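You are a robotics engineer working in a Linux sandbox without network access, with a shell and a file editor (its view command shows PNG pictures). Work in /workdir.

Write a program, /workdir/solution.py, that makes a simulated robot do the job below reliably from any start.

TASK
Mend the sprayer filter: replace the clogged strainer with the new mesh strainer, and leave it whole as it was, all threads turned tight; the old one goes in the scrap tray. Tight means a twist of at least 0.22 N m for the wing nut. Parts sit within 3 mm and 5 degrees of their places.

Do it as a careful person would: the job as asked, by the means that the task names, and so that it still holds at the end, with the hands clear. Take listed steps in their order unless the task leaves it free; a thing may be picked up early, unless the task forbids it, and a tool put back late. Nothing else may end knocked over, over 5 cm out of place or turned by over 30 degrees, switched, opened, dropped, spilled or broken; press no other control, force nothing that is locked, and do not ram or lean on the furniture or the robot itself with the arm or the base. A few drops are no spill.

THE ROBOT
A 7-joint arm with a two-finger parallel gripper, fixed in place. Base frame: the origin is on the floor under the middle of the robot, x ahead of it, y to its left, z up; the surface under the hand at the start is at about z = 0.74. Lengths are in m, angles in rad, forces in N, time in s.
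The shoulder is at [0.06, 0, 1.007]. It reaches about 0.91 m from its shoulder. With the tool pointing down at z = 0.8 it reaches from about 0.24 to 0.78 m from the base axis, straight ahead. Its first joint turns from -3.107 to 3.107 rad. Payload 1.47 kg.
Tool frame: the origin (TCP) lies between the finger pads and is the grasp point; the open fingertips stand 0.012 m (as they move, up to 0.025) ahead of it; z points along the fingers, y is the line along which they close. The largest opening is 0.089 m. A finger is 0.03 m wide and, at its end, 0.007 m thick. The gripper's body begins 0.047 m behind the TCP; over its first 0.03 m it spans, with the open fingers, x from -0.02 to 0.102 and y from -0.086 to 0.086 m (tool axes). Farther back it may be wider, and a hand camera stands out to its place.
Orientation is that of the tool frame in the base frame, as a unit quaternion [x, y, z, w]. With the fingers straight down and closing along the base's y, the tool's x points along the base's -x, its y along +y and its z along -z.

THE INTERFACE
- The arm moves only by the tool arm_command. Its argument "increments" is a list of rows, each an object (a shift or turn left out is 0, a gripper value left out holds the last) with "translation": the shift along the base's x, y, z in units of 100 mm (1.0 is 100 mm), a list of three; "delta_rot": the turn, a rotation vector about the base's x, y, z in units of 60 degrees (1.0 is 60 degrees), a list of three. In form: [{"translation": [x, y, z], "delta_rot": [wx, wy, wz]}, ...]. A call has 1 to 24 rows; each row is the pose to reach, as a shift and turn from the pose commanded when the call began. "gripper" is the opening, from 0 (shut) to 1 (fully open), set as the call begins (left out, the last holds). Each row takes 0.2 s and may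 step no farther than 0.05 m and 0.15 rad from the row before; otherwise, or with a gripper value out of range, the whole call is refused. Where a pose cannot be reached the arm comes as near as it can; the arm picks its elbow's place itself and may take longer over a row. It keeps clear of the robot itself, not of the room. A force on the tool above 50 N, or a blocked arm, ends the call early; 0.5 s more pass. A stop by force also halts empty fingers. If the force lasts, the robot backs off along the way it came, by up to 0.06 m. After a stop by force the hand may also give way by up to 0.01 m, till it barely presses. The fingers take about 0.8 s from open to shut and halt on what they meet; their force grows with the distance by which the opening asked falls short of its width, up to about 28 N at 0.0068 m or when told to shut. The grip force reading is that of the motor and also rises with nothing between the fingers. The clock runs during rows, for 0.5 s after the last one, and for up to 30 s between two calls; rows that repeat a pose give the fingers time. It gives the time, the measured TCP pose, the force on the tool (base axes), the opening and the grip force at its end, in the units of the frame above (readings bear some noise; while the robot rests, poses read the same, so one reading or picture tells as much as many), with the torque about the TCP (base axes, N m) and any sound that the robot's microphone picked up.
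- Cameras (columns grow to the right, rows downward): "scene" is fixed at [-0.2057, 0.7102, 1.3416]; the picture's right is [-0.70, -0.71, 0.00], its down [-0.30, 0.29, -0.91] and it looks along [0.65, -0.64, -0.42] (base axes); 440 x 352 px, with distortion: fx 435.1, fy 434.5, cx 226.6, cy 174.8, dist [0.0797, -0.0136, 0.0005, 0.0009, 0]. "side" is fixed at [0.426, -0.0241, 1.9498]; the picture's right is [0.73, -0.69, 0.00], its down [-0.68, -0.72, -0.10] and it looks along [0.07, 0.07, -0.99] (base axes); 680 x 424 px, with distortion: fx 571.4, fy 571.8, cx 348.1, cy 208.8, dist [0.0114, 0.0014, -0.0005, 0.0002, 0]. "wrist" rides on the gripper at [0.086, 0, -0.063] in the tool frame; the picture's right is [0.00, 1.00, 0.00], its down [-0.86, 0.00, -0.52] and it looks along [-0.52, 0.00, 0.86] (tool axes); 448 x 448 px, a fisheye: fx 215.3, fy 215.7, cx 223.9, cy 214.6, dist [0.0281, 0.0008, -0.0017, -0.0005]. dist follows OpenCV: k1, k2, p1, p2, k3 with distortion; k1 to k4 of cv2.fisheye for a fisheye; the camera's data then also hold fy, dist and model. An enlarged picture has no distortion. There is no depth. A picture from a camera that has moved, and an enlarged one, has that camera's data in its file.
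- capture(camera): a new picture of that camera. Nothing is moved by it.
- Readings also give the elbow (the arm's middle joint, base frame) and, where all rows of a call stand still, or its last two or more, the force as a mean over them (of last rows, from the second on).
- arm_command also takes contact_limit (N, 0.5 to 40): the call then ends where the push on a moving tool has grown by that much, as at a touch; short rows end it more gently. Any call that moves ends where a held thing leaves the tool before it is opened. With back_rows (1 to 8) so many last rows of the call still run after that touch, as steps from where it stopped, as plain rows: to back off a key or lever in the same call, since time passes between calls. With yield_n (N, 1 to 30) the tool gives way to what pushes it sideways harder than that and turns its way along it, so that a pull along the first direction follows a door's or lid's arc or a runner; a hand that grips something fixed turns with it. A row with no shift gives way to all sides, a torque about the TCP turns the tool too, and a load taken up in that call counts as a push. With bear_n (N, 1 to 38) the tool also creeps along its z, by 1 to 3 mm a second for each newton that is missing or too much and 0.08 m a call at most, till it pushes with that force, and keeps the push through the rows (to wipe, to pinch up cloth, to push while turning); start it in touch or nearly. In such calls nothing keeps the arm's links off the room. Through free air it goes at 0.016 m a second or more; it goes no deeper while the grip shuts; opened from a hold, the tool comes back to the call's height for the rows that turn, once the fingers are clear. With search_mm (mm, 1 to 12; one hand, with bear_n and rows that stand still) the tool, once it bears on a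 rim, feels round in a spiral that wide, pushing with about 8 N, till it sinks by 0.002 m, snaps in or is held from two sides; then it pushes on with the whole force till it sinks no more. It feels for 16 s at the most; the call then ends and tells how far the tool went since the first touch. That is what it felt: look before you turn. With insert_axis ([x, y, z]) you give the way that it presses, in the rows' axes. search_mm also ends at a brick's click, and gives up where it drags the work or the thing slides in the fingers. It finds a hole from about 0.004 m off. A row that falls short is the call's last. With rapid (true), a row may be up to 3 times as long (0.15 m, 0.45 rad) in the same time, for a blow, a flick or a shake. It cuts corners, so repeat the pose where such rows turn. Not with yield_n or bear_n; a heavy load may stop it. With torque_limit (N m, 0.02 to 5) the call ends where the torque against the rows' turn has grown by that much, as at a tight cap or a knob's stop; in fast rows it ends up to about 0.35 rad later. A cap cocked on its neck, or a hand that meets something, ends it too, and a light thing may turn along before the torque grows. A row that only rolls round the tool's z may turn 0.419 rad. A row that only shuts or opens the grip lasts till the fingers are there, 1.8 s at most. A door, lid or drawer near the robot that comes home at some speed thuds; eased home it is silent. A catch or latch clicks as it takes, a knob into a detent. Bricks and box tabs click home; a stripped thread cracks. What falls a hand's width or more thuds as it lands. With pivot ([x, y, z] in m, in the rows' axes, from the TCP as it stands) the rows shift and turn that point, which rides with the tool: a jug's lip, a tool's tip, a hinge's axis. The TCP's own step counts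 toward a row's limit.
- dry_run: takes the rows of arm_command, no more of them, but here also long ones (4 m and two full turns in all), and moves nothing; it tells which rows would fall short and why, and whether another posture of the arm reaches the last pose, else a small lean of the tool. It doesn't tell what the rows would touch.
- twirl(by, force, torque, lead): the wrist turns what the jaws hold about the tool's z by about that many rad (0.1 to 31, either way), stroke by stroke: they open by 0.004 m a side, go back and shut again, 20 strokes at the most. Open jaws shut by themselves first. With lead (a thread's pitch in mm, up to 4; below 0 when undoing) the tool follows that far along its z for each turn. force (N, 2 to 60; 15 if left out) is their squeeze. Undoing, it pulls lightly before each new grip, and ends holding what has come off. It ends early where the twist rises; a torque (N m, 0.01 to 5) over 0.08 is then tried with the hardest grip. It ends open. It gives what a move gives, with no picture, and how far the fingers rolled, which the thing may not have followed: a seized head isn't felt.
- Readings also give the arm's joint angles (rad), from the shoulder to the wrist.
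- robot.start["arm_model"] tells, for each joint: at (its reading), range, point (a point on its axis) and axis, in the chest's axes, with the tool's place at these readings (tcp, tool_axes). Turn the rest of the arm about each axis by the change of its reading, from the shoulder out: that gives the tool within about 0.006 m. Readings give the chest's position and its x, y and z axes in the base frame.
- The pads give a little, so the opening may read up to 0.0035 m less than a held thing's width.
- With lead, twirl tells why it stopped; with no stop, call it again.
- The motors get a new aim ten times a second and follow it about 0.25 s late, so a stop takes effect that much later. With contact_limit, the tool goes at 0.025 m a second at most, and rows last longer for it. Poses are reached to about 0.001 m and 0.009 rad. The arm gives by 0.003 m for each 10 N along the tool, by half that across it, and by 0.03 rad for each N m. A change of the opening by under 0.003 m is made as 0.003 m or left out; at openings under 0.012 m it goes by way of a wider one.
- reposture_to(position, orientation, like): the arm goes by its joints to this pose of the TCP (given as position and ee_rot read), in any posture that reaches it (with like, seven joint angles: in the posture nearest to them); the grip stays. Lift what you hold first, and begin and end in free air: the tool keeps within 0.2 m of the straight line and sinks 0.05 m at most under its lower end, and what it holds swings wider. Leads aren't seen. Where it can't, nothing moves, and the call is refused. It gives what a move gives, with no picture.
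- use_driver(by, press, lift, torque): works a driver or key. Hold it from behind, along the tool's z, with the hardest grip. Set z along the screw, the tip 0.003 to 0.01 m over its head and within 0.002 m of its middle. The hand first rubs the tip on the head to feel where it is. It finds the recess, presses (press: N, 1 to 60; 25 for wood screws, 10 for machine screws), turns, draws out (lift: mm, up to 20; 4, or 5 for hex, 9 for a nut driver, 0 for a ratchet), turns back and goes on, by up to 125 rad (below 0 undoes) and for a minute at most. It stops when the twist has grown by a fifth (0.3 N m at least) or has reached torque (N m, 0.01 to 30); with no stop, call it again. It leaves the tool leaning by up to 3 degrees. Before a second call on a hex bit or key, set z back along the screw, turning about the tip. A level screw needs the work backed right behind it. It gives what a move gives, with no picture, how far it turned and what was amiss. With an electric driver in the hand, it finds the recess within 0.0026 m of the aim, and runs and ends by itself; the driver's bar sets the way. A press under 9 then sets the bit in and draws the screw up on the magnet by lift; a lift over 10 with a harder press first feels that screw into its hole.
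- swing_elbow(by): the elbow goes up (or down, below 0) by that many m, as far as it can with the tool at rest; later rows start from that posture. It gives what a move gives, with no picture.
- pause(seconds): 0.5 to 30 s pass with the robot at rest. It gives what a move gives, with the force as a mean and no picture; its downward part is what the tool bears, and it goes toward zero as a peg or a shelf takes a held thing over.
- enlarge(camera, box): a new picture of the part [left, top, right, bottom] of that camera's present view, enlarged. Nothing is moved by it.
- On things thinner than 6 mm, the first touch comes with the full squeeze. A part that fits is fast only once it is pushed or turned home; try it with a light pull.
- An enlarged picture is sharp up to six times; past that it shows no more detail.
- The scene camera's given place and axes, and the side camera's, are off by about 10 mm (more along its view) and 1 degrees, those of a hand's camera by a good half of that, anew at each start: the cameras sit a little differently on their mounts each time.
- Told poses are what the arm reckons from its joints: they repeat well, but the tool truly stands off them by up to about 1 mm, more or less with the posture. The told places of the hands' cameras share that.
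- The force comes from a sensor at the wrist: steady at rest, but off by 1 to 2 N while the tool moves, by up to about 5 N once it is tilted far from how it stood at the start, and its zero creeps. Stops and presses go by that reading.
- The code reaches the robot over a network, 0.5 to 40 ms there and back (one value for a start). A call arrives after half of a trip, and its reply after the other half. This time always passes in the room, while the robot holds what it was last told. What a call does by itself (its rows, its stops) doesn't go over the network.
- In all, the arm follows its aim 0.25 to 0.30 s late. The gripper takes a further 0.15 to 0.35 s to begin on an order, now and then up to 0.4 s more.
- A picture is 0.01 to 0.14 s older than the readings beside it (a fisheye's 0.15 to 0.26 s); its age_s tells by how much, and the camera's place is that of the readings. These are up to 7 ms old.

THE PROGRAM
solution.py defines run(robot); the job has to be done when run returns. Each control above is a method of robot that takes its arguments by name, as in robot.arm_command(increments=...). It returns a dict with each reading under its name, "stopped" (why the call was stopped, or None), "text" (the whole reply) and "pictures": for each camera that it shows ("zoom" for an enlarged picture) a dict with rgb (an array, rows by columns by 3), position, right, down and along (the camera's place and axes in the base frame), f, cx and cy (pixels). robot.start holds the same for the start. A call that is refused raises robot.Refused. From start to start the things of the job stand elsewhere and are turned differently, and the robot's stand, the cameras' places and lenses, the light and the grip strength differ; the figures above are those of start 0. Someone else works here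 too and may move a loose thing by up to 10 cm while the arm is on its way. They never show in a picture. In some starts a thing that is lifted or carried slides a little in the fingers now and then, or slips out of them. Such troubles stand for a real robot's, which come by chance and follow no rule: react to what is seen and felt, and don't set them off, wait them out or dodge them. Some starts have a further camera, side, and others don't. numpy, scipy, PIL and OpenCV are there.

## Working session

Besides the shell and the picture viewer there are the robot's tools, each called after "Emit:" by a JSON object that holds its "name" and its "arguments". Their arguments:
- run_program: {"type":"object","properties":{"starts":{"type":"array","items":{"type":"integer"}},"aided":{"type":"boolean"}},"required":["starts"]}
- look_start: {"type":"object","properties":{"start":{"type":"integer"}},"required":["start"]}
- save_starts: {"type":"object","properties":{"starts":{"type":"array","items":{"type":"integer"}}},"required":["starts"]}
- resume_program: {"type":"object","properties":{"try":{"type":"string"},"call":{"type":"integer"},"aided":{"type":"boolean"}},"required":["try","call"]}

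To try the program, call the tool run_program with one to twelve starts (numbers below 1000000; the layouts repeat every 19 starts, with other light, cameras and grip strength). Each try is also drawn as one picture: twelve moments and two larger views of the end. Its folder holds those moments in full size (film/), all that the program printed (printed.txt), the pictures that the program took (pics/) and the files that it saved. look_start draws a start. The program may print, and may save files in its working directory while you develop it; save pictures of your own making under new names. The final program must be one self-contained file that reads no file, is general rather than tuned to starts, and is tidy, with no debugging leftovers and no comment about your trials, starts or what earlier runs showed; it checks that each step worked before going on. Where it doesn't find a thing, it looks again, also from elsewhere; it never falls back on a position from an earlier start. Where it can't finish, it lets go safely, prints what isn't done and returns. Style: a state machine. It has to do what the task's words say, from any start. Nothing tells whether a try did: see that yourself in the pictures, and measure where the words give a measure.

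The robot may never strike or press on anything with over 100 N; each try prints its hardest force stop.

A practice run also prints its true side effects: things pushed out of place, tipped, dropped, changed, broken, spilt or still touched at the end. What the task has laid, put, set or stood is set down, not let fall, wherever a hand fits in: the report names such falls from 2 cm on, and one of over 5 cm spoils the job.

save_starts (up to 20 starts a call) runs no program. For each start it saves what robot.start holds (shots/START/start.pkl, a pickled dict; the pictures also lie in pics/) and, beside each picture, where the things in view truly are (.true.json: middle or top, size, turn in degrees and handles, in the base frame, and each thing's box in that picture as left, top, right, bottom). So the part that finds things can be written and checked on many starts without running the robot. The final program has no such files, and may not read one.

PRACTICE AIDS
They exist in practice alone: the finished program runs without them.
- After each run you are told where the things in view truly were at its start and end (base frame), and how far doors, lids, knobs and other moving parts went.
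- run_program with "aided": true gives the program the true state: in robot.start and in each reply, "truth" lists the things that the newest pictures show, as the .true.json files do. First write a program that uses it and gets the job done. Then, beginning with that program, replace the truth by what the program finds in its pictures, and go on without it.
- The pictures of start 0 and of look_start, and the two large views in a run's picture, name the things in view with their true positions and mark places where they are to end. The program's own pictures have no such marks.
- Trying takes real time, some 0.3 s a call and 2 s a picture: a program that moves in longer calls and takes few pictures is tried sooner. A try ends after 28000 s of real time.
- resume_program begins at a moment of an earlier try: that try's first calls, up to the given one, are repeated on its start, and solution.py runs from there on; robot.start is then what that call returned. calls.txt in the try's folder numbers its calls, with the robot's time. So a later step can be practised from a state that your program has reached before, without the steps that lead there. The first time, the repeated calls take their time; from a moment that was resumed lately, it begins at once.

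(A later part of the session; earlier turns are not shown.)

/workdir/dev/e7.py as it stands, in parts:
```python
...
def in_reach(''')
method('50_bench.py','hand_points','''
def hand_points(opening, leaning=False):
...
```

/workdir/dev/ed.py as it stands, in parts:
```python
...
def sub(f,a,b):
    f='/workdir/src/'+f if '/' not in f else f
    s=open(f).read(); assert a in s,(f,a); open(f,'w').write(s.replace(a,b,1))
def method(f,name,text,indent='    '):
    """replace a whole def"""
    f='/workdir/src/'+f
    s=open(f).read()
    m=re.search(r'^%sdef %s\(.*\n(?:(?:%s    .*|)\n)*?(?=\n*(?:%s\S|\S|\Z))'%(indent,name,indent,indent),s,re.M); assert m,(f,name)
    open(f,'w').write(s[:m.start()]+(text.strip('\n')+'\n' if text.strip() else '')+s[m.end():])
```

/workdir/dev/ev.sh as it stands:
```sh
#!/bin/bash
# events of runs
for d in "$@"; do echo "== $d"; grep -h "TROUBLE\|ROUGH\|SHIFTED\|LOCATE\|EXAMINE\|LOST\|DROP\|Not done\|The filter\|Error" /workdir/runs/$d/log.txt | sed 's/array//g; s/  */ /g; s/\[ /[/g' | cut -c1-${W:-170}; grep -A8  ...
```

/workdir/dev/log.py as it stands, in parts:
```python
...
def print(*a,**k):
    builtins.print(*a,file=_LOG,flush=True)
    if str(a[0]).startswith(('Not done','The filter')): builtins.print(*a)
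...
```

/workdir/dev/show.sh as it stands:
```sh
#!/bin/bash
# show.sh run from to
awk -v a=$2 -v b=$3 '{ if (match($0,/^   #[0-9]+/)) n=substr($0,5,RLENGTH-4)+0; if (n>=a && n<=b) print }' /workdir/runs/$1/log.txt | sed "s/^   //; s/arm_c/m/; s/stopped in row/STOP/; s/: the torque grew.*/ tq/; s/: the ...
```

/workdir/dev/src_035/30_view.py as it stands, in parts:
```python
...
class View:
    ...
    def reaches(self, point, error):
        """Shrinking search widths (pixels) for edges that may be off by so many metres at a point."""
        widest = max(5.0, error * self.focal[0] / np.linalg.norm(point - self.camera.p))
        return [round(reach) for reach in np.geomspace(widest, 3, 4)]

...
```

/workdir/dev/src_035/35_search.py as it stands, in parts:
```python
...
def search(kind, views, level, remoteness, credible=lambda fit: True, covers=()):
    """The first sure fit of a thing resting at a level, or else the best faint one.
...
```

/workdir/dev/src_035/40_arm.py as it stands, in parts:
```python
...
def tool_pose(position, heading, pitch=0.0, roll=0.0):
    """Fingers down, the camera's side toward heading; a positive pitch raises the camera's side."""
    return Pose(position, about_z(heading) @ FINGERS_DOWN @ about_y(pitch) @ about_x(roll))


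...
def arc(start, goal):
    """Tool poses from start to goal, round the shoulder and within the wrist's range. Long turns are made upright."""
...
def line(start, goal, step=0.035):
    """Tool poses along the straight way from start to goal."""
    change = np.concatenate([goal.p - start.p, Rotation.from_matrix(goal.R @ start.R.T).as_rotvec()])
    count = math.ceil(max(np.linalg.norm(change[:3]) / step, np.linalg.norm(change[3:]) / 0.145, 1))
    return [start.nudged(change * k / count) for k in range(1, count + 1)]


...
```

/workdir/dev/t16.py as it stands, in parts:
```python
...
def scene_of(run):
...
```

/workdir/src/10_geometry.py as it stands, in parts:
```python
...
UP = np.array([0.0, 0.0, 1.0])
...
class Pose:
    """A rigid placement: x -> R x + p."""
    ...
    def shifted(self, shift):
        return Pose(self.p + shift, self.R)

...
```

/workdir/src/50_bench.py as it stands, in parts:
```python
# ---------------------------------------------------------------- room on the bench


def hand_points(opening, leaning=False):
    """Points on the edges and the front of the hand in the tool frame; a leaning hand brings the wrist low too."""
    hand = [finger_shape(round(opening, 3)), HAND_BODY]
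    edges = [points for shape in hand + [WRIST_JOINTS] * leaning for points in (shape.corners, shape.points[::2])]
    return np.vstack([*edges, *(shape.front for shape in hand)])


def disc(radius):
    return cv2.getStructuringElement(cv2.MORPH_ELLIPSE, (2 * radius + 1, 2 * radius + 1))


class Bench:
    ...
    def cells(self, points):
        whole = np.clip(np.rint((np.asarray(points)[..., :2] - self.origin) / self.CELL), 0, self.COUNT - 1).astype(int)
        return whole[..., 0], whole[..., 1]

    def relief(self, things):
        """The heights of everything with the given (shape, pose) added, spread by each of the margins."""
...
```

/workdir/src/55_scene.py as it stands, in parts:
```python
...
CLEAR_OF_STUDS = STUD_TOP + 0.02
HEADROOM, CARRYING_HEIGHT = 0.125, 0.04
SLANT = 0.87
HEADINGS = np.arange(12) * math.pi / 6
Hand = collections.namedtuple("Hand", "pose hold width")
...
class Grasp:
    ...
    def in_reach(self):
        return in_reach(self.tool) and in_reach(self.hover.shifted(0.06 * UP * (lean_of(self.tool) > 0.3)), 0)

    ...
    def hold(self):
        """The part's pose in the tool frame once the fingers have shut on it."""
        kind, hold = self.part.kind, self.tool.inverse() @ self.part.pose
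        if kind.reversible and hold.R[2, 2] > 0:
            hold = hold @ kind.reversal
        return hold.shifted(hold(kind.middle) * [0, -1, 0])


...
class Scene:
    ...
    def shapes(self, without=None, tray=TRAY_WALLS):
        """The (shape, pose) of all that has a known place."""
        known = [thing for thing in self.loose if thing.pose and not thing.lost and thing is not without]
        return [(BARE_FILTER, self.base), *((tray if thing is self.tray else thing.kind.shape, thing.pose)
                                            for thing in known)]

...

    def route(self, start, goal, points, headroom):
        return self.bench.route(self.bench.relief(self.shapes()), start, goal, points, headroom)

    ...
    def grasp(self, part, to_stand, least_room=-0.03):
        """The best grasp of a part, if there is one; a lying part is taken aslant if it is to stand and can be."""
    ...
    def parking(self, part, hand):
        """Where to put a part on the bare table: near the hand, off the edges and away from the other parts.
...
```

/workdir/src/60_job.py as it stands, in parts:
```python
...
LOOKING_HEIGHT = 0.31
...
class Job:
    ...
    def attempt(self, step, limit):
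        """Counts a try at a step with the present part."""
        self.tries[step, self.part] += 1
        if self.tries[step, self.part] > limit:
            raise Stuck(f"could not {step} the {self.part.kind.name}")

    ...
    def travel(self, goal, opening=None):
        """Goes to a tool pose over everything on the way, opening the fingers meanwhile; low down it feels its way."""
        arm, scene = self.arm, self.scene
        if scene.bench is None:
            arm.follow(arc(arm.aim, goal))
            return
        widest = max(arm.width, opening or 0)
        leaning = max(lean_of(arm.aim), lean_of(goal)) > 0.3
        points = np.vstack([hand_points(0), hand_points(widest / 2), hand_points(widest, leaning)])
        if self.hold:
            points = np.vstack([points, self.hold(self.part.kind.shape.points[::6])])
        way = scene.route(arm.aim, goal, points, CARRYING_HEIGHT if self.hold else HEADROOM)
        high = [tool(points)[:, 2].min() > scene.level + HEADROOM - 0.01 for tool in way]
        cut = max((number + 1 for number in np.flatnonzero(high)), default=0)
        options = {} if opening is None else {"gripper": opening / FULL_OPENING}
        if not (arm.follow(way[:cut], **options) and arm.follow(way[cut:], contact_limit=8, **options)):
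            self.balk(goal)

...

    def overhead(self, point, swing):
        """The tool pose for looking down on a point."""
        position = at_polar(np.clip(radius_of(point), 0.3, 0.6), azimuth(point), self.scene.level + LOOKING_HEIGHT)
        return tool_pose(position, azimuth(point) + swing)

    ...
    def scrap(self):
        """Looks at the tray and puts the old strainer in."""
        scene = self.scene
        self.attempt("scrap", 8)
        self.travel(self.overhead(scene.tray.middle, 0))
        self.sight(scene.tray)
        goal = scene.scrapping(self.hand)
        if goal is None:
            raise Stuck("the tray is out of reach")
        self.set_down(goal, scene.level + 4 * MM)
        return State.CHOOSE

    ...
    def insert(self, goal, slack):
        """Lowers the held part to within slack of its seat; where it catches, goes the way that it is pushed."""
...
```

```bash
cd /workdir && R=$(ls runs | grep ^037_); W=150 dev/ev.sh 037_start0 037_start3 037_start8 037_start10 037_start1; for r in $R; do grep -h DROP runs/$r/log.txt | sed "s/^/$r /"; done
```

```text
== 037_start0
 DROP clamp bar (490.2 55.1 942.7 y-90.3 t0.3) rel [14.9 -29.9 202.6] #358
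 TROUBLE FIT Slipped clamp bar #361
 LOCATE clamp bar lost (635.5 -351.5 753.0 y-95.6 t90.0) mid [629.6 -350.9 753. ] q 0.36 sup 0.55 TRUE [(([117., -136., 13.]), -168.0, 90)] 13s
 EXAMINE clamp bar (635.7 -357.2 764.1 y98.0 t75.7) mid [641.4 -356.3 765.6] q 0.52 sup 0.53 TRUE [(([117., -136., 13.]), -168.0, 90)] 1s
 TROUBLE PICK Stuck the hand cannot get at the clamp bar clamp bar #382
Not done, because the hand cannot get at the clamp bar: the clamp bar is not in its place; the wing nut is not in its place; the wing nut is not in it
== 037_start3
 TROUBLE PARK Slipped housing #223
 LOCATE housing lost (688.3 -242.7 807.3 y-4.0 t90.0) mid [684.5 -296.5 807.3] q 0.60 sup 0.60 TRUE [(([-334., -392., 26.]), 107.0, 90)] 13s
 EXAMINE housing (709.7 -357.9 799.9 y-165.9 t87.3) mid [696.5 -305.5 802.5] q 0.30 sup 0.30 TRUE [(([-334., -392., 26.]), 107.0, 90)] 1s
 LOCATE housing lost None TRUE [(([-334., -392., 26.]), 107.0, 90)] 11s
 LOCATE housing lost (491.7 78.5 782.2 y0.0 t0.0) mid [491.7 78.5 836.2] q 0.45 sup 0.46 TRUE [(([-334., -392., 26.]), 107.0, 90)] 18s
 EXAMINE housing (487.1 36.1 804.1 y165.8 t98.0) mid [500. 88. 796.6] q 0.37 sup 0.37 TRUE [(([-334., -392., 26.]), 107.0, 90)] 1s
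 LOCATE housing lost (521.0 116.2 796.0 y-90.1 t6.2) mid [521.1 110.4 849.7] q 0.39 sup 0.48 TRUE [(([-334., -392., 26.]), 107.0, 90)] 20s
 EXAMINE housing (510.2 99.9 780.4 y-0.0 t2.0) mid [511.8 100.9 834.4] q 0.40 sup 0.40 TRUE [(([-334., -392., 26.]), 107.0, 90)] 1s
 LOCATE housing lost (447.4 64.9 925.4 y117.3 t90.0) mid [495.4 89.7 925.4] q 0.35 sup 0.35 TRUE [(([-334., -392., 26.]), 107.0, 90)] 19s
 EXAMINE housing (502.4 144.4 919.6 y1.9 t93.4) mid [502.9 90.5 916.3] q 0.32 sup 0.32 TRUE [(([-334., -392., 26.]), 107.0, 90)] 1s
 LOCATE housing lost (483.8 110.1 926.1 y127.8 t90.0) mid [526.5 143.2 926.1] q 0.36 sup 0.36 TRUE [(([-334., -392., 26.]), 107.0, 90)] 24s
 EXAMINE housing (473.9 142.6 914.7 y89.4 t84.8) mid [527.6 142.7 919.6] q 0.33 sup 0.33 TRUE [(([-334., -392., 26.]), 107.0, 90)] 1s
 LOCATE housing lost (614.6 230.7 807.6 y-43.3 t90.0) mid [577.6 191.4 807.6] q 0.34 sup 0.34 TRUE [(([-334., -392., 26.]), 107.0, 90)] 29s
 EXAMINE housing (612.5 218.8 814.7 y-60.7 t88.4) mid [565.4 192.4 816.2] q 0.20 sup 0.20 TRUE [(([-334., -392., 26.]), 107.0, 90)] 1s
 LOCATE housing lost (741.8 -502.9 925.4 y-102.9 t90.0) mid [689.1 -490.9 925.4] q 0.33 sup 0.33 TRUE [(([-334., -392., 26.]), 107.0, 90)] 25s
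 EXAMINE housing (729.3 -481.2 925.5 y-90.7 t89.3) mid [675.3 -480.5 926.1] q 0.23 sup 0.23 TRUE [(([-334., -392., 26.]), 107.0, 90)] 2s
 TROUBLE SEEK Stuck the housing is nowhere to be seen housing #337
Not done, because the housing is nowhere to be seen: the clogged strainer is not in the tray; the mesh strainer is not in its place; the housing is no
== 037_start8
 DROP stopper (512.2 44.0 942.9 y-90.0 t0.2) rel [25.7 -7.5 202.2] #300
 TROUBLE FIT Slipped stopper #303
 LOCATE stopper lost (807.0 -243.1 759.2 y127.9 t116.0) mid [815.9 -236.2 753.7] q 0.53 sup 0.76 TRUE [(([68., -155., 58.]), 18.0, 180)] 6s
 EXAMINE stopper (804.0 -257.4 751.0 y156.7 t128.5) mid [808.2 -248.6 743.2] q 0.12 sup 0.23 TRUE [] 1s
 LOCATE stopper lost (665.5 -300.3 789.6 y174.1 t51.0) mid [666.5 -290.6 797.5] q 0.51 sup 0.71 TRUE [] 11s
 EXAMINE stopper (677.4 -305.5 795.6 y-111.6 t110.4) mid [666.5 -301.1 791.2] q 0.25 sup 0.38 TRUE [] 1s
 LOCATE stopper lost (734.2 -109.5 907.7 y45.1 t51.0) mid [741.1 -116.4 915.6] q 0.61 sup 0.65 TRUE [] 11s
 EXAMINE stopper (740.5 -116.6 913.0 y64.2 t51.0) mid [748.9 -121.5 920.9] q 0.31 sup 0.34 TRUE [] 2s
 LOCATE stopper lost None TRUE [(([68., -155., 58.]), 18.0, 180)] 42s
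 LOCATE stopper lost (680.6 -306.7 801.2 y-115.3 t116.0) mid [670.5 -301.9 795.8] q 0.39 sup 0.66 TRUE [(([68., -155., 58.]), 18.0, 180)] 37s
 EXAMINE stopper (669.2 -304.3 786.0 y67.5 t66.9) mid [679.7 -308.9 790.9] q 0.46 sup 0.46 TRUE [(([68., -155., 58.]), 18.0, 180)] 1s
 TROUBLE PICK Stuck the hand cannot get at the stopper stopper #387
Not done, because the hand cannot get at the stopper: the stopper is not in its place; the housing is not in its place; the clamp bar is not in its pl
== 037_start10
 SIGHT stopper loose (374.8 387.2 740.2 y-30.5 t0.0) d(tool) [0.3 0.3 -0. ] q 0.00 0.00 LOST
 TROUBLE PICK Surprise stopper #294
 LOCATE stopper lost (300.1 349.5 746.7 y-178.9 t51.0) mid [299.9 359.2 754.6] q 0.75 sup 0.75 TRUE [(([300., 358., 753.]), -37.0, 0)] 1s
 EXAMINE stopper (298.9 358.1 740.1 y0.0 t0.2) mid [298.9 358.2 752.6] q 0.78 sup 0.78 TRUE [(([300., 358., 753.]), -37.0, 0)] 1s
 LOCATE clogged strainer None TRUE [(([260., 599., 782.]), -119.0, 0)] 4s
 DROP wing nut (434.8 532.7 942.5 y134.9 t0.2) rel [-48.2 14.4 202.3] #471
 TROUBLE FIT Slipped wing nut #474
 LOCATE wing nut lost (504.9 440.8 781.9 y119.1 t0.0) mid [504.9 440.8 794.6] q 0.54 sup 0.66 TRUE [(([705., 707., 749.]), 134.0, 90), (([493., 454., 
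 EXAMINE wing nut (507.0 441.7 767.3 y136.1 t16.9) mid [506.8 438. 779.5] q 0.38 sup 0.38 TRUE [(([705., 707., 749.]), 134.0, 90), (([493., 454., 919.
 LOCATE wing nut lost (407.8 533.8 781.7 y144.7 t0.0) mid [407.8 533.8 794.4] q 0.43 sup 0.61 TRUE [(([705., 707., 749.]), 134.0, 90), (([493., 454., 
 EXAMINE wing nut (410.9 535.6 770.2 y135.9 t13.6) mid [407.9 535.5 782.6] q 0.39 sup 0.40 TRUE [(([705., 707., 749.]), 134.0, 90), (([493., 454., 919
 LOCATE wing nut lost None TRUE [(([705., 707., 749.]), 134.0, 90), (([493., 454., 919.]), 134.0, 0)] 9s
 LOCATE wing nut lost None TRUE [(([705., 707., 749.]), 134.0, 90), (([493., 454., 919.]), 134.0, 0)] 16s
 LOCATE wing nut lost None TRUE [(([705., 707., 749.]), 134.0, 90), (([493., 454., 919.]), 134.0, 0)] 17s
 TROUBLE SEEK Stuck the wing nut is nowhere to be seen wing nut #542
Not done, because the wing nut is nowhere to be seen: the wing nut is not in its place; the wing nuts are not tightened.
== 037_start1
 DROP mesh strainer (466.8 466.7 942.5 y-45.0 t0.0) rel [20.3 -9.1 202.7] #286
 TROUBLE FIT Slipped mesh strainer #289
 LOCATE mesh strainer lost (462.7 276.9 753.5 y29.6 t90.0) mid [481.5 243.8 753.5] q 0.77 sup 0.77 TRUE [(([482., 245., 754.]), -151.0, 90)] 1s
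 EXAMINE mesh strainer (499.3 210.7 752.6 y-150.8 t89.8) mid [480.8 243.8 752.8] q 0.74 sup 0.74 TRUE [(([482., 245., 754.]), -151.0, 90)] 2s
The filter is mended.
037_start0   DROP clamp bar (490.2 55.1 942.7 y-90.3 t0.3) rel [ 14.9 -29.9 202.6] #358
037_start1   DROP mesh strainer (466.8 466.7 942.5 y-45.0 t0.0) rel [ 20.3  -9.1 202.7] #286
037_start10   DROP wing nut (434.8 532.7 942.5 y134.9 t0.2) rel [-48.2  14.4 202.3] #471
037_start11   DROP wing nut (453.6 150.4 942.1 y90.1 t0.4) rel [ 18.9 -15.7 202.5] #391
037_start15   DROP wing nut (525.8 159.4 943.2 y89.4 t0.2) rel [-39.7   5.9 203. ] #465
037_start2   DROP mesh strainer (486.7 33.7 943.1 y-89.6 t0.2) rel [-14.1 -33.4 202.7] #278
037_start4   DROP wing nut (446.5 180.0 941.7 y90.3 t0.2) rel [-60.6 -23.6 202. ] #604
037_start6   DROP wing nut (428.8 447.0 942.5 y135.0 t0.2) rel [ 57.2  -0.5 202.6] #412
037_start7   DROP wing nut (527.9 102.0 942.9 y90.1 t0.1) rel [-32.4   8.  202.8] #448
037_start8   DROP stopper (512.2 44.0 942.9 y-90.0 t0.2) rel [ 25.7  -7.5 202.2] #300
037_start9   DROP stopper (538.1 60.0 942.7 y-67.8 t0.3) rel [  9.8 -32.1 202.5] #306
```

```bash
cd /workdir && dev/show.sh 037_start3 214 232 170 | head -30; ls runs/037_start3/film | head -20; cat runs/037_start3/printed.txt | head
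```

```text
#214 t346 m3 (399.2 270.2 797.4 y89.8 t0.1) F [0.1 0.2 0. ] Tz -0.02 q [ 0.4 0.2 0.3 2.4 -0.1 0.6 -0.8] E-3 w40.3 
STATE PICK housing #214
#215 t349 m16 (520.4 120.2 940.0 y89.7 t0.2) F [0.4 0. 0.4] Tz -0.01 q [ 0.2 0. 0.1 2.1 -0. 1. -1.3] E-0 w64.3 {g: np.float64(0.725)} 
 SIGHT housing seated (520.0 120.0 786.2 y-90.0 t0.0) d(tool) [-0.2 0.1 0.4] q 0.63 0.65 
#218 t354 m14 (520.2 119.9 884.1 y89.7 t0.1) F [ 0.1 -0.3 0.1] Tz -0.01 q [ 0.2 0.1 0.1 2.1 -0. 0.9 -1.3] E-1 w64.3 {cl: 5} 
#219 t356 m1 (520.1 120.0 884.2 y89.7 t0.3) F [-0.1 -0.1 0.1] Tz 0.0 q [ 0.2 0.1 0.1 2.2 -0. 0.9 -1.3] E-1 w50.9 {g: 0.0} 
#220 t359 m16 (519.7 120.0 1041.1 y89.7 t0.1) F [ 0.2 -0.2 -1.4] Tz -0.02 q [ 0.2 -0. 0.1 1.8 0. 1.3 -1.3] E0 w50.9 
 HOLD housing d [-0.3 -0. -0.5] rot [0.1 0.4 0. ] q 0.68
STATE PARK housing #222
#223 t365 m17 (377.1 -29.5 1040.0 y6.3 t0.0) F [0.6 0.2 0. ] Tz -0.01 q [-0.1 -0.6 0. 2.3 0. 1.4 -0.2] E1 w28.1 STOP 14: the held thing left the tool; the commanded pose 
 TROUBLE PARK Slipped housing #223
STATE RECOVER housing #223
#224 t366 m1 (376.9 -29.5 1040.0 y6.3 t0.0) F [ 0.2 0.4 -0.1] Tz -0.02 q [-0.1 -0.6 0. 2.3 0. 1.4 -0.2] E1 w0.0 {g: 0.0} 
STATE SEEK housing #224
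#225 t370 m18 (376.8 -29.5 1051.0 y114.9 t0.1) F [0.1 0.2 0.2] Tz -0.02 q [ 0.3 -0.6 -0.3 2.3 -0.2 1.4 -1.9] E-12 w0.0 [(heard, thud, thud)]
#227 capture
#228 t375 m19 (377.2 -29.2 1050.7 y-5.2 t0.0) F [0.3 0.1 0.3] Tz -0.01 q [-0.2 -0.6 0.1 2.3 0. 1.4 -0. ] E2 w0.0 
#230 capture
#231 t380 m19 (376.8 -29.4 1050.6 y-125.7 t0.2) F [ 0.1 0.1 -0.1] Tz -0.02 q [-0.6 -0.6 0.4 2.3 0.2 1.4 1.9] E18 w0.0 
00_0s.png
01_30s.png
02_67s.png
03_93s.png
04_120s.png
05_154s.png
06_219s.png
07_272s.png
08_342s.png
09_423s.png
10_609s.png
11_704s.png
Not done, because the housing is nowhere to be seen: the clogged strainer is not in the tray; the mesh strainer is not in its place; the housing is not in its place; the clamp bar is not in its place; the wing nut is not in its place; the wing nut is not in its place; the wing nuts are not tightened.
```

```bash
cd /workdir && python3 - <<'EOF'
import re,glob
# all natural slips in the logged runs: where the hand was when each was noticed
for f in sorted(glob.glob('runs/0[2-3]*/log.txt')):
    L=open(f).read().split('\n')
    for i,x in enumerate(L):
        if 'TROUBLE' in x and 'Slipped' in x:
            if any('DROP' in y for y in L[max(0,i-6):i]): continue
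            m=re.search(r't\d+ (\S+) \((\S+) (\S+) (\S+) .*w(\S+) (.*)',L[i-1])
            if m: print(f[5:-8],x.strip()[8:],m.group(1),'z',m.group(4),'w',m.group(5),re.sub(r".*stopped in (row \d+).*",r"\1",m.group(6))[:20], 'OK' if any('The filter is' in y for y in L) else 'FAIL')
EOF
```

```text
024_start11 PICK Slipped  housing #218 arm_c16 z 943.7 w 37.2 row 7 OK
024_start6 PICK Slipped  clamp bar #208 arm_c5 z 969.3 w 0.0 row 5 OK
024_start6 FIT Slipped  wing nut #438 arm_c19 z 920.3 w 0.0 row 5 OK
024_start9 PARK Slipped  wing nut #199 arm_c3 z 815.5 w 0.0 row 3 OK
024_start9 PICK Slipped  clamp bar #376 pause z 787.3 w 0.0 {'seconds': 0.5}   OK
025_start13 PARK Slipped  stopper #402 arm_c21 z 1090.2 w 0.0 row 20 OK
025_start13 PARK Slipped  stopper #656 arm_c21 z 1084.2 w 0.0 row 13 OK
025_start14 PARK Slipped  stopper #437 arm_c5 z 865.2 w 0.0 row 5 FAIL
025_start4 PARK Slipped  stopper #528 arm_c21 z 969.6 w 0.0 row 11 FAIL
026_start101 PARK Slipped  housing #221 arm_c3 z 928.0 w 25.5 row 2 OK
026_start16 PARK Slipped  clamp bar #204 arm_c12 z 969.8 w 0.0 row 8 OK
027_start13 PARK Slipped  stopper #516 arm_c8 z 776.3 w 0.0 row 8 FAIL
027_start5 PICK Slipped  clamp bar #219 arm_c5 z 969.4 w 0.0 row 5 FAIL
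028_start12 PARK Slipped  mesh strainer #291 arm_c21 z 1084.9 w 0.0 row 9 OK
028_start12 PARK Slipped  mesh strainer #326 arm_c8 z 786.1 w 's line, as far along a OK
028_start12 PARK Slipped  mesh strainer #330 arm_c21 z 1025.7 w 0.0 row 21 OK
028_start12 PICK Slipped  mesh strainer #388 arm_c3 z 789.1 w 20.5    OK
028_start13 FIT Slipped  mesh strainer #286 arm_c16 z 991.1 w 0.0 row 5 FAIL
028_start14 PARK Slipped  wing nut #197 arm_c8 z 789.9 w 4.5 row 6 OK
028_start14 PARK Slipped  wing nut #201 arm_c9 z 909.2 w 0.0 row 5 OK
028_start14 PARK Slipped  wing nut #696 arm_c15 z 767.3 w 's line, as far along a OK
028_start5 PARK Slipped  wing nut #210 arm_c8 z 790.3 w 0.0 row 7 FAIL
028_start5 FIT Slipped  mesh strainer #347 arm_c21 z 1025.9 w 0.0 row 8 FAIL
028_start5 PARK Slipped  mesh strainer #396 arm_c17 z 927.0 w 0.0 row 12 FAIL
029_start111 PARK Slipped  clamp bar #357 arm_c12 z 912.1 w 0.0 row 12 OK
029_start113 PARK Slipped  stopper #249 arm_c13 z 979.4 w 0.0 row 11 OK
029_start113 FIT Slipped  mesh strainer #299 arm_c21 z 962.6 w 0.0 row 4 OK
029_start13 PARK Slipped  wing nut #196 arm_c3 z 882.9 w 0.0 row 1 OK
029_start5 FIT Slipped  clamp bar #374 arm_c17 z 913.1 w 0.0 row 5 OK
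030_start120 PARK Slipped  stopper #249 arm_c13 z 981.6 w 0.0 row 11 OK
030_start121 PARK Slipped  housing #233 arm_c11 z 1043.9 w 29.1 row 8 OK
030_start121 FIT Slipped  mesh strainer #300 arm_c21 z 1027.6 w 0.0 row 17 OK
030_start121 PARK Slipped  mesh strainer #393 arm_c12 z 848.3 w 0.0 row 6 OK
030_start121 PICK Slipped  clamp bar #602 arm_c3 z 787.2 w 0.0 row 3 OK
030_start124 PARK Slipped  wing nut #123 arm_c12 z 974.0 w 0.0 row 9 OK
030_start124 PARK Slipped  housing #250 arm_c16 z 976.9 w 32.5 row 16 OK
033_start117 PARK Slipped  stopper #249 arm_c8 z 790.4 w 's line, as far along a OK
033_start117 FIT Slipped  clamp bar #376 arm_c16 z 889.6 w 0.0 row 4 OK
035_start130 PARK Slipped  wing nut #188 arm_c12 z 909.7 w 0.0 row 12 OK
035_start130 PARK Slipped  wing nut #538 arm_c15 z 971.2 w 0.0 row 13 OK
035_start130 PICK Slipped  wing nut #566 arm_c3 z 788.8 w 29.6 row 3 OK
035_start131 FIT Slipped  stopper #313 arm_c17 z 979.6 w 0.0 row 12 OK
035_start132 PARK Slipped  wing nut #206 arm_c12 z 974.8 w 0.0 row 9 OK
035_start136 PICK Slipped  clogged strainer #257 arm_c15 z 928.2 w 0.0 row 6 OK
035_start136 PICK Slipped  clamp bar #435 pause z 787.4 w 0.0 {'seconds': 0.5}   OK
035_start136 PICK Slipped  wing nut #486 arm_c3 z 787.9 w 4.3 row 3 OK
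037_start11 PARK Slipped  wing nut #186 arm_c19 z 908.6 w 0.0 row 19 OK
037_start3 PARK Slipped  housing #223 arm_c17 z 1040.0 w 28.1 row 14 FAIL
037_start4 PARK Slipped  wing nut #718 arm_c21 z 815.3 w 28.8 row 21 OK
```

```bash
cd /workdir && python3 - <<'EOF'
import re,glob
q=[];z=[]
for f in sorted(glob.glob('runs/03[05]_*/log.txt')):
    st=None
    for x in open(f):
        if x.startswith('STATE'): st=x.split()[1]
        if st=='SCRAP' and 'SIGHT scrap' in x: q.append(x.split(' q ')[1].split()[0])
print(sorted(q))
EOF
dev/show.sh 035_start128 240 262 150 | head -24; cat src/30_view.py | sed -n 1,140p
```

```text
['0.64', '0.85', '0.87', '0.90', '0.90', '0.92', '0.93', '0.93', '0.94', '0.94', '0.94', '0.95', '0.95', '0.95', '0.95', '0.95', '0.95', '0.96', '0.96', '0.96', '0.96', '0.96', '0.97', '0.97']
 HOLD stopper d [ 0.4 0. -0.7] rot [-0. -1.7 0. ] q 0.64
STATE PARK stopper #241
#242 t397 m17 (398.8 -50.6 917.2 y0.1 t0.1) F [-0.1 -0.2 -0.1] Tz -0.01 q [-0.2 -0.4 0. 2.6 0. 1. -0.2] E1 w17.5 
#243 t401 m3 (398.9 -50.3 823.1 y0.1 t0.1) F [-0.1 -0.2 0. ] Tz 0.0 q [-0.2 -0.2 0. 2.7 0. 0.6 -0.2] E0 w17.5 {cl: 8} 
 HOLD stopper d [ 0.4 0. -0.6] rot [-0. -1.7 0. ] q 0.62
#246 t404 m8 (399.1 -50.5 784.0 y0.1 t0.2) F [ 0.1 -0.2 0.2] Tz -0.01 q [-0.2 -0. 0. 2.7 0. 0.5 -0.1] E0 w17.5 {cl: 4} 
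#247 t406 m15 (399.2 -50.4 777.8 y0.1 t0.2) F [-0.1 -0.1 -0.1] Tz 0.0 q [-0.2 -0. 0. 2.7 0. 0.4 -0.1] E0 w17.5 {cl: 2.5} STOP 7 touch
#248 t408 m1 (399.2 -50.4 777.8 y0.1 t0.2) F [-0.1 -0.1 -0. ] Tz 0.0 q [-0.2 -0. 0. 2.7 0. 0.4 -0.1] E0 w31.3 {g: 0.355} 
#249 t409 m3 (398.9 -50.1 809.7 y0.1 t0.2) F [-0.1 -0.1 0. ] Tz -0.01 q [-0.2 -0.1 0. 2.7 0. 0.6 -0.2] E0 w31.3 
STATE PICK clogged strainer #249
#250 t413 m21 (519.9 69.6 915.6 y89.9 t0.2) F [-0.1 -0.1 0.2] Tz 0.0 q [ 0.1 0. 0.1 2.1 -0. 1. -1.4] E-0 w42.4 {g: np.float64(0.473)} 
 SIGHT clogged strainer seated (519.8 69.6 794.0 y-90.0 t0.0) d(tool) [ 0.9 -0.7 -0.3] q 0.84 0.85 
#253 t417 m10 (519.7 69.6 878.0 y89.9 t0.2) F [ 0.1 -0.2 0. ] Tz 0.0 q [ 0.1 0.1 0.1 2.2 -0. 0.8 -1.4] E-0 w42.4 {cl: 5} 
#254 t418 m1 (519.8 69.6 878.0 y89.9 t0.2) F [ 0.1 -0.2 0. ] Tz 0.0 q [ 0.1 0.1 0.1 2.2 -0. 0.8 -1.4] E-0 w28.1 {g: 0.0} 
#255 t422 m15 (519.1 69.6 1027.0 y89.9 t0.2) F [ 0. -0.3 -0.1] Tz -0.01 q [ 0.1 -0. 0.1 1.9 0. 1.3 -1.4] E0 w28.1 
 HOLD clogged strainer d [ 1.2 -0. -0.7] rot [ 0.2 -0.6 -0. ] q 0.75
STATE SCRAP clogged strainer #257
#258 t426 m12 (571.4 312.5 1049.6 y31.4 t0.2) F [0.1 0.2 0. ] Tz 0.0 q [ 0.4 0.5 0.2 1.2 -0.1 1.5 0. ] E-5 w28.1 
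 SIGHT scrap tray loose (611.6 337.0 740.0 y111.8 t0.0) d(tool) [ 0.5 -0.1 0.2] q 0.96 0.97 
#261 t431 m12 (611.2 336.9 961.2 y29.9 t0.2) F [ 0.1 -0.2 -0.6] Tz -0.01 q [ 0.5 0.7 0.2 1.1 -0.1 1.4 0.1] E-6 w28.1 
#262 t435 m3 (611.2 336.8 873.2 y29.9 t0.0) F [ 0.1 -0.2 -0.2] Tz -0.01 q [ 0.4 0.7 0.1 1.3 -0.1 1.1 0.1] E-6 w28.1 {cl: 8} 
# ---------------------------------------------------------------- pictures and edge fitting


class Calibration:
    """The hand camera's true pose in its told frame, and the table's colour as it sees it."""

    def __init__(self):
        self.mount = Pose()
        self.wood = np.zeros(3)


class View:
    """One picture, its camera's told pose, and the (shape, pose) that may stand in front of things."""

    def __init__(self, picture, told, calibration, covers=()):
        self.rgb = np.asarray(picture["rgb"], np.float32)
        self.size = np.array(self.rgb.shape[1::-1])
        self.told, self.calibration = told, calibration
        self.focal = np.array([picture["f"], picture.get("fy", picture["f"])], float)
        self.centre = np.array([picture["cx"], picture["cy"]], float)
        self.fisheye = picture["dist"] if picture.get("model") == "fisheye" else None
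        self.covers = list(covers)
        self.tones = cv2.GaussianBlur(16 * np.sqrt(self.rgb + 4), (0, 0), 0.7)

    @property
    def camera(self):
        return self.told @ self.calibration.mount

    def seen_from(self, frame):
        """The same picture with its camera and covers told in another frame."""
        view = copy.copy(self)
        view.told = frame.inverse() @ self.told
        view.covers = [(shape, frame.inverse() @ pose) for shape, pose in self.covers]
        return view

    def coarse(self, point, step):
        """The picture shrunk, if need be, till so many metres at a point are three pixels."""
        scale = 3 * np.linalg.norm(point - self.camera.p) / (step * self.focal[0])
        if self.fisheye is not None or scale >= 1:
            return self
        rgb = cv2.resize(self.rgb, None, fx=scale, fy=scale, interpolation=cv2.INTER_AREA)
        picture = dict(zip(("f", "fy", "cx", "cy"), scale * np.array([*self.focal, *self.centre])), rgb=rgb)
        return View(picture, self.told, self.calibration, self.covers)

    def reaches(self, point, error):
        """Shrinking search widths (pixels) for edges that may be off by so many metres at a point."""
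        widest = max(5.0, error * self.focal[0] / np.linalg.norm(point - self.camera.p))
        return [round(reach) for reach in np.geomspace(widest, 3, 4)]

    def project(self, points, mount=None):
        local = (self.told @ (mount or self.calibration.mount)).inverse()(points)
        if self.fisheye is None:
            flat = local[..., :2] / np.maximum(local[..., 2:], 1e-3)
        else:
            aside = np.hypot(local[..., 0], local[..., 1])[..., None] + 1e-9
            angle = np.minimum(np.arctan2(aside, local[..., 2:]), 1.5)
            flat = local[..., :2] / aside * angle * np.polyval([*self.fisheye[::-1], 1], angle ** 2)
        return flat * self.focal + self.centre - 0.5

    def ground(self, pixel, z):
        """Where a pixel's ray comes down to height z; far off if it does not."""
        flat = (np.asarray(pixel) + 0.5 - self.centre) / self.focal
        if self.fisheye is not None:
            bent = angle = np.linalg.norm(flat)
            for _ in range(4):
                angle = bent / np.polyval([*self.fisheye[::-1], 1], angle ** 2)
            flat = unit(flat) * math.tan(min(angle, 1.5))
        ray = self.camera.R @ [*flat, 1.0]
        return self.camera.p + ray * (z - self.camera.p[2]) / min(ray[2], -1e-3)

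    def inside(self, pixels, margin=0):
        inside = ((pixels >= margin) & (pixels <= self.size - 1 - margin)).all(axis=-1)
        if self.fisheye is not None:
            inside &= np.linalg.norm((pixels - self.centre) / self.focal, axis=-1) < 1.11
        return inside

    def cells(self, pixels):
        """Row and column indices of the nearest pixels."""
        whole = np.clip(np.rint(pixels), 0, self.size - 1).astype(int)
        return whole[..., 1], whole[..., 0]

    def silhouette(self, shape, pose, grow=0):
        mask = np.zeros(self.rgb.shape[:2], np.uint8)
        for solid in shape.solids:
            corners = np.clip(self.project(pose(solid.corners)), -3000, 3000)
            cv2.fillConvexPoly(mask, cv2.convexHull(np.rint(corners).astype(np.int32)), 1)
        return cv2.dilate(mask, np.ones((2 * grow + 1, 2 * grow + 1), np.uint8)) > 0

    def unobstructed(self):
        columns, rows = np.meshgrid(*(np.arange(n) for n in self.size))
        mask = self.inside(np.dstack([columns, rows]), 1)
        for shape, pose in self.covers:
            mask &= ~self.silhouette(shape, pose, 3)
        return mask

    def chroma(self):
        """Red against green, blue against green, and brightness, all as logarithms."""
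        red, green, blue = np.log(cv2.GaussianBlur(self.rgb, (0, 0), 0.9) + 6).transpose(2, 0, 1)
        return np.dstack([red - green, blue - green, (red + green + blue) / 3])

    def colours(self):
        """Masks of the colours that matter. They are judged against the table's, which undoes any cast."""
        red, blue, light = (self.chroma - self.calibration.wood).transpose(2, 0, 1)
        warm, purple = (red - blue) / 2, red + blue
        grey = (warm < -0.09) & (np.abs(purple) < 0.12)
        masks = {"wood": (warm > -0.095) & (warm < 0.17) & (purple > -0.04) & (purple < 0.08) & (light > -1.1),
                 "green": (red < -0.15) & (purple < -0.12) & (blue > -0.3),
                 "red": (red > 0.22) & (blue > 0.0),
                 "blue": (blue > 0.28) & (red < -0.1),
                 "brass": (blue < -0.25) & (purple < -0.22) & (red > -0.22),
                 "black": (grey & (light < -0.2)) | ((light < -1.25) & (np.abs(purple) < 0.2)),
                 "steel": grey & (light > -0.45),
                 "beige": (warm < -0.035) & (warm > -0.2) & (purple < -0.02) & (purple > -0.14) & (light > -0.7)}
        return {name: mask & self.unobstructed for name, mask in masks.items()}

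    def edge_maps(self):
        """For eight directions of the normal: how surely an edge runs within two pixels."""
        across, down = (cv2.Sobel(self.tones, cv2.CV_32F, *order) / 8 for order in ((1, 0), (0, 1)))
        slopes = np.array([np.linalg.norm(across * math.cos(a) + down * math.sin(a), axis=2)
                           for a in np.arange(8) * math.pi / 8])
        sure = trust(slopes) * (slopes / (slopes.max(axis=0) + 1e-6)) ** 4
        return np.array([cv2.blur(cv2.dilate(layer, np.ones((3, 3), np.uint8)), (3, 3)) for layer in sure])

    def edge_pixels(self, points, tangents, mount=None):
        """Pixels of edge points, and the edges' normals in the picture."""
        pixels = self.project(points, mount)
        along = unit(self.project(points + 1e-4 * tangents, mount) - pixels)
        return pixels, along[:, ::-1] * [-1, 1]

    def steps(self, pixels, normals, reach, keep=4):
        """Offsets and strengths of the strongest colour steps across each edge, within reach pixels."""
        offsets = np.arange(-reach - 1, reach + 1.25, 0.5)
        profile = 0
        for aside in (-1.5, 0, 1.5):
            spots = (pixels + aside * normals[:, ::-1] * [1, -1])[:, None] + offsets[:, None] * normals[:, None]
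            profile = profile + cv2.remap(self.tones, spots.astype(np.float32), None, cv2.INTER_LINEAR,
```

```bash
cd /workdir && python3 - <<'EOF'
import sys; sys.path.insert(0,'dev')
from ed import *
method('50_bench.py','route','''
    def route(self, relief, start, goal, points, low):
        """Tool poses from start to goal that lift the given points (tool frame) over everything between.

        A low route climbs as late and comes down as early as it can; any other keeps to one height.
        """
        way = [start, *arc(start, goal)]
        floor = np.maximum(relief[4], self.level) + 0.018
        needs = np.array([tool.p[2] + (floor[self.cells(tool(points))] - tool(points)[:, 2]).max() for tool in way])
        needs[[0, -1]] = np.maximum(needs[[0, -1]], [start.p[2], goal.p[2]])
        if np.linalg.norm((goal.p - start.p)[:2]) > 0.03:
            headroom = CARRYING_HEIGHT if low else HEADROOM
            needs = np.maximum(needs, self.level + headroom - (points @ goal.R[2]).min())
        poses = [start]
        for number, leg in enumerate(zip(way, way[1:])):
            height = min(needs[:number + 2].max(), needs[number:].max()) if low else needs.max()
            first, last = (lifted(tool, height) for tool in leg)
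            if abs(first.p[2] - poses[-1].p[2]) > 0.012:
                poses += [poses[-1], *line(poses[-1], first), first]
            poses += line(poses[-1], last, 0.045)
        return poses[1:] + [poses[-1], *line(poses[-1], goal)]
''')
sub('src/50_bench.py','''# ---------------------------------------------------------------- room on the bench

''','''# ---------------------------------------------------------------- room on the bench

HEADROOM, CARRYING_HEIGHT = 0.125, 0.04

''')
sub('src/50_bench.py','''def disc(radius):''','''def lifted(tool, height):
    """The tool pose at another height, or as high toward it as the arm reaches."""
    pose = Pose([*tool.p[:2], height], tool.R)
    while pose.p[2] > tool.p[2] and not in_reach(pose, spare=0.004):
        pose = pose.shifted(-0.004 * UP)
    return pose


def disc(radius):''')
sub('src/55_scene.py','HEADROOM, CARRYING_HEIGHT = 0.125, 0.04\n','')
sub('src/55_scene.py','''    def route(self, start, goal, points, headroom):
        return self.bench.route(self.bench.relief(self.shapes()), start, goal, points, headroom)''','''    def route(self, start, goal, points, low):
        return self.bench.route(self.bench.relief(self.shapes()), start, goal, points, low)''')
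sub('src/60_job.py','points, CARRYING_HEIGHT if self.hold else HEADROOM)','points, low=bool(self.hold))')
sub('src/60_job.py','''    def overhead(self, point, swing):''','''    def overhead(self, point, swing, height=LOOKING_HEIGHT):''')
sub('src/60_job.py','self.scene.level + LOOKING_HEIGHT)\n        return tool_pose(position','self.scene.level + height)\n        return tool_pose(position')
sub('src/60_job.py','''        self.attempt("scrap", 8)
        self.travel(self.overhead(scene.tray.middle, 0))''','''        self.attempt("scrap", 8)
        self.travel(self.overhead(scene.tray.middle, 0, 0.19))''')
EOF
dev/build.sh; cat > dev/t18.py <<'EOF'
import sys
exec(open('/workdir/dev/t16.py').read().split("if __name__")[0])
np.set_printoptions(precision=0,suppress=True,linewidth=220)
sc,cal=scene_of('035_start128')
for p in sc.stack[:3]: p.pose=None; p.seated=False
h=sc.stack[3]; g=sc.grasp(h,True); hold=g.hold(); h.pose=None; h.seated=False
start=g.tool.shifted(0.157*UP)
goal=sc.parking(h,Hand(start,hold,0.051)).shifted(0.045*UP)
pts=np.vstack([hand_points(0),hand_points(0.025),hand_points(0.051),hold(h.kind.shape.points[::6])])
for a,b,low in ((start,goal,True),(goal,start,True),(start,goal,False),(start,start,True)):
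    w=sc.route(a,b,pts,low); print(len(w),' '.join('(%d %d %d %d)'%(*(t.p*1000),math.degrees(t.yaw)) for t in [a]+w))
EOF
python3 dev/t18.py
```

```text
2037 solution.py
25 (519 69 1041 90) (536 72 1041 82) (552 75 1038 75) (569 78 1038 67) (569 78 1038 67) (569 78 1020 67) (569 78 1003 67) (569 78 1003 67) (585 81 1003 60) (585 81 1003 60) (585 81 977 60) (585 81 952 60) (585 81 926 60) (585 81 926 60) (602 84 926 52) (602 84 926 52) (602 84 905 52) (602 84 905 52) (618 87 905 45) (618 87 905 45) (618 87 883 45) (618 87 883 45) (635 90 883 37) (651 93 883 29) (651 93 883 29) (651 93 883 29)
25 (651 93 883 29) (635 90 883 37) (618 87 883 45) (618 87 883 45) (618 87 905 45) (618 87 905 45) (602 84 905 52) (602 84 905 52) (602 84 926 52) (602 84 926 52) (585 81 926 60) (585 81 926 60) (585 81 952 60) (585 81 977 60) (585 81 1003 60) (585 81 1003 60) (569 78 1003 67) (569 78 1003 67) (569 78 1020 67) (569 78 1038 67) (569 78 1038 67) (552 75 1038 75) (536 72 1038 82) (519 69 1041 90) (519 69 1041 90) (519 69 1041 90)
14 (519 69 1041 90) (536 72 1041 82) (552 75 1041 75) (569 78 1041 67) (585 81 1041 60) (602 84 1041 52) (618 87 1041 45) (635 90 1041 37) (651 93 1041 29) (651 93 1041 29) (651 93 1009 29) (651 93 977 29) (651 93 946 29) (651 93 914 29) (651 93 883 29)
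3 (519 69 1041 90) (519 69 1041 90) (519 69 1041 90) (519 69 1041 90)
```

```bash
cd /workdir && ls src dev runs | head -120 && cat dev/build.sh && wc -l src/*.py
```

```text
dev:
a.png
base.py
build.sh
cal.pkl
cal2.pkl
drop.py
drop2.py
e1.py
e2.py
e3.py
e4.py
e5.py
e6.py
e7.py
e8.py
e9.py
ed.py
el.py
ev.sh
geo.py
log.py
mont.py
mount0.pkl
pic.py
runview.py
s.png
show.sh
smoke.py
src_023
src_026
src_029
src_030
src_035
t1.py
t10.py
t11.py
t12.py
t13.py
t14.py
t15.py
t16.py
t17.py
t18.py
t2.py
t3.py
t4.py
t5.py
t6.py
t7.py
t8.py
t9.py
tw.sh
w.png
x1.py

runs:
002_start0
003_start0
004_start0
005_start0
006_start0
007_start0
008_start0
009_start0
010_start0
011_start0
012_start0
013_start0
014_start0
015_start0
015_start1
015_start16
015_start7
016_start0
016_start1
016_start2
016_start3
016_start4
016_start5
016_start6
016_start7
016_start8
016_start9
017_start9
018_start0
018_start1
018_start2
018_start3
018_start4
018_start5
018_start6
018_start7
018_start8
018_start9
019_start0
020_start0
021_start0
022_start0
022_start1
022_start2
023_start10
023_start11
023_start3
023_start5
023_start6
023_start7
023_start8
023_start9
024_start11
024_start3
024_start4
024_start6
024_start9
025_start12
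025_start13
025_start14
025_start4
026_start100
026_start101
#!/bin/bash
cd /workdir
python3 - "$@" <<'PY'
import sys,glob
files=sys.argv[1:] or sorted(glob.glob('src/*.py'))
parts=[open(f).read().strip('\n') for f in files]
open('solution.py','w').write(parts[0]+'\n\n'+'\n\n\n'.join(parts[1:])+'\n')
PY
python3 -c "import ast;ast.parse(open('/workdir/solution.py').read())" && wc -l solution.py
   19 src/00_head.py
  211 src/10_geometry.py
   67 src/20_shapes.py
  224 src/30_view.py
  195 src/35_search.py
   35 src/37_kinds.py
  192 src/40_arm.py
  118 src/50_bench.py
  364 src/55_scene.py
  596 src/60_job.py
 2021 total
```

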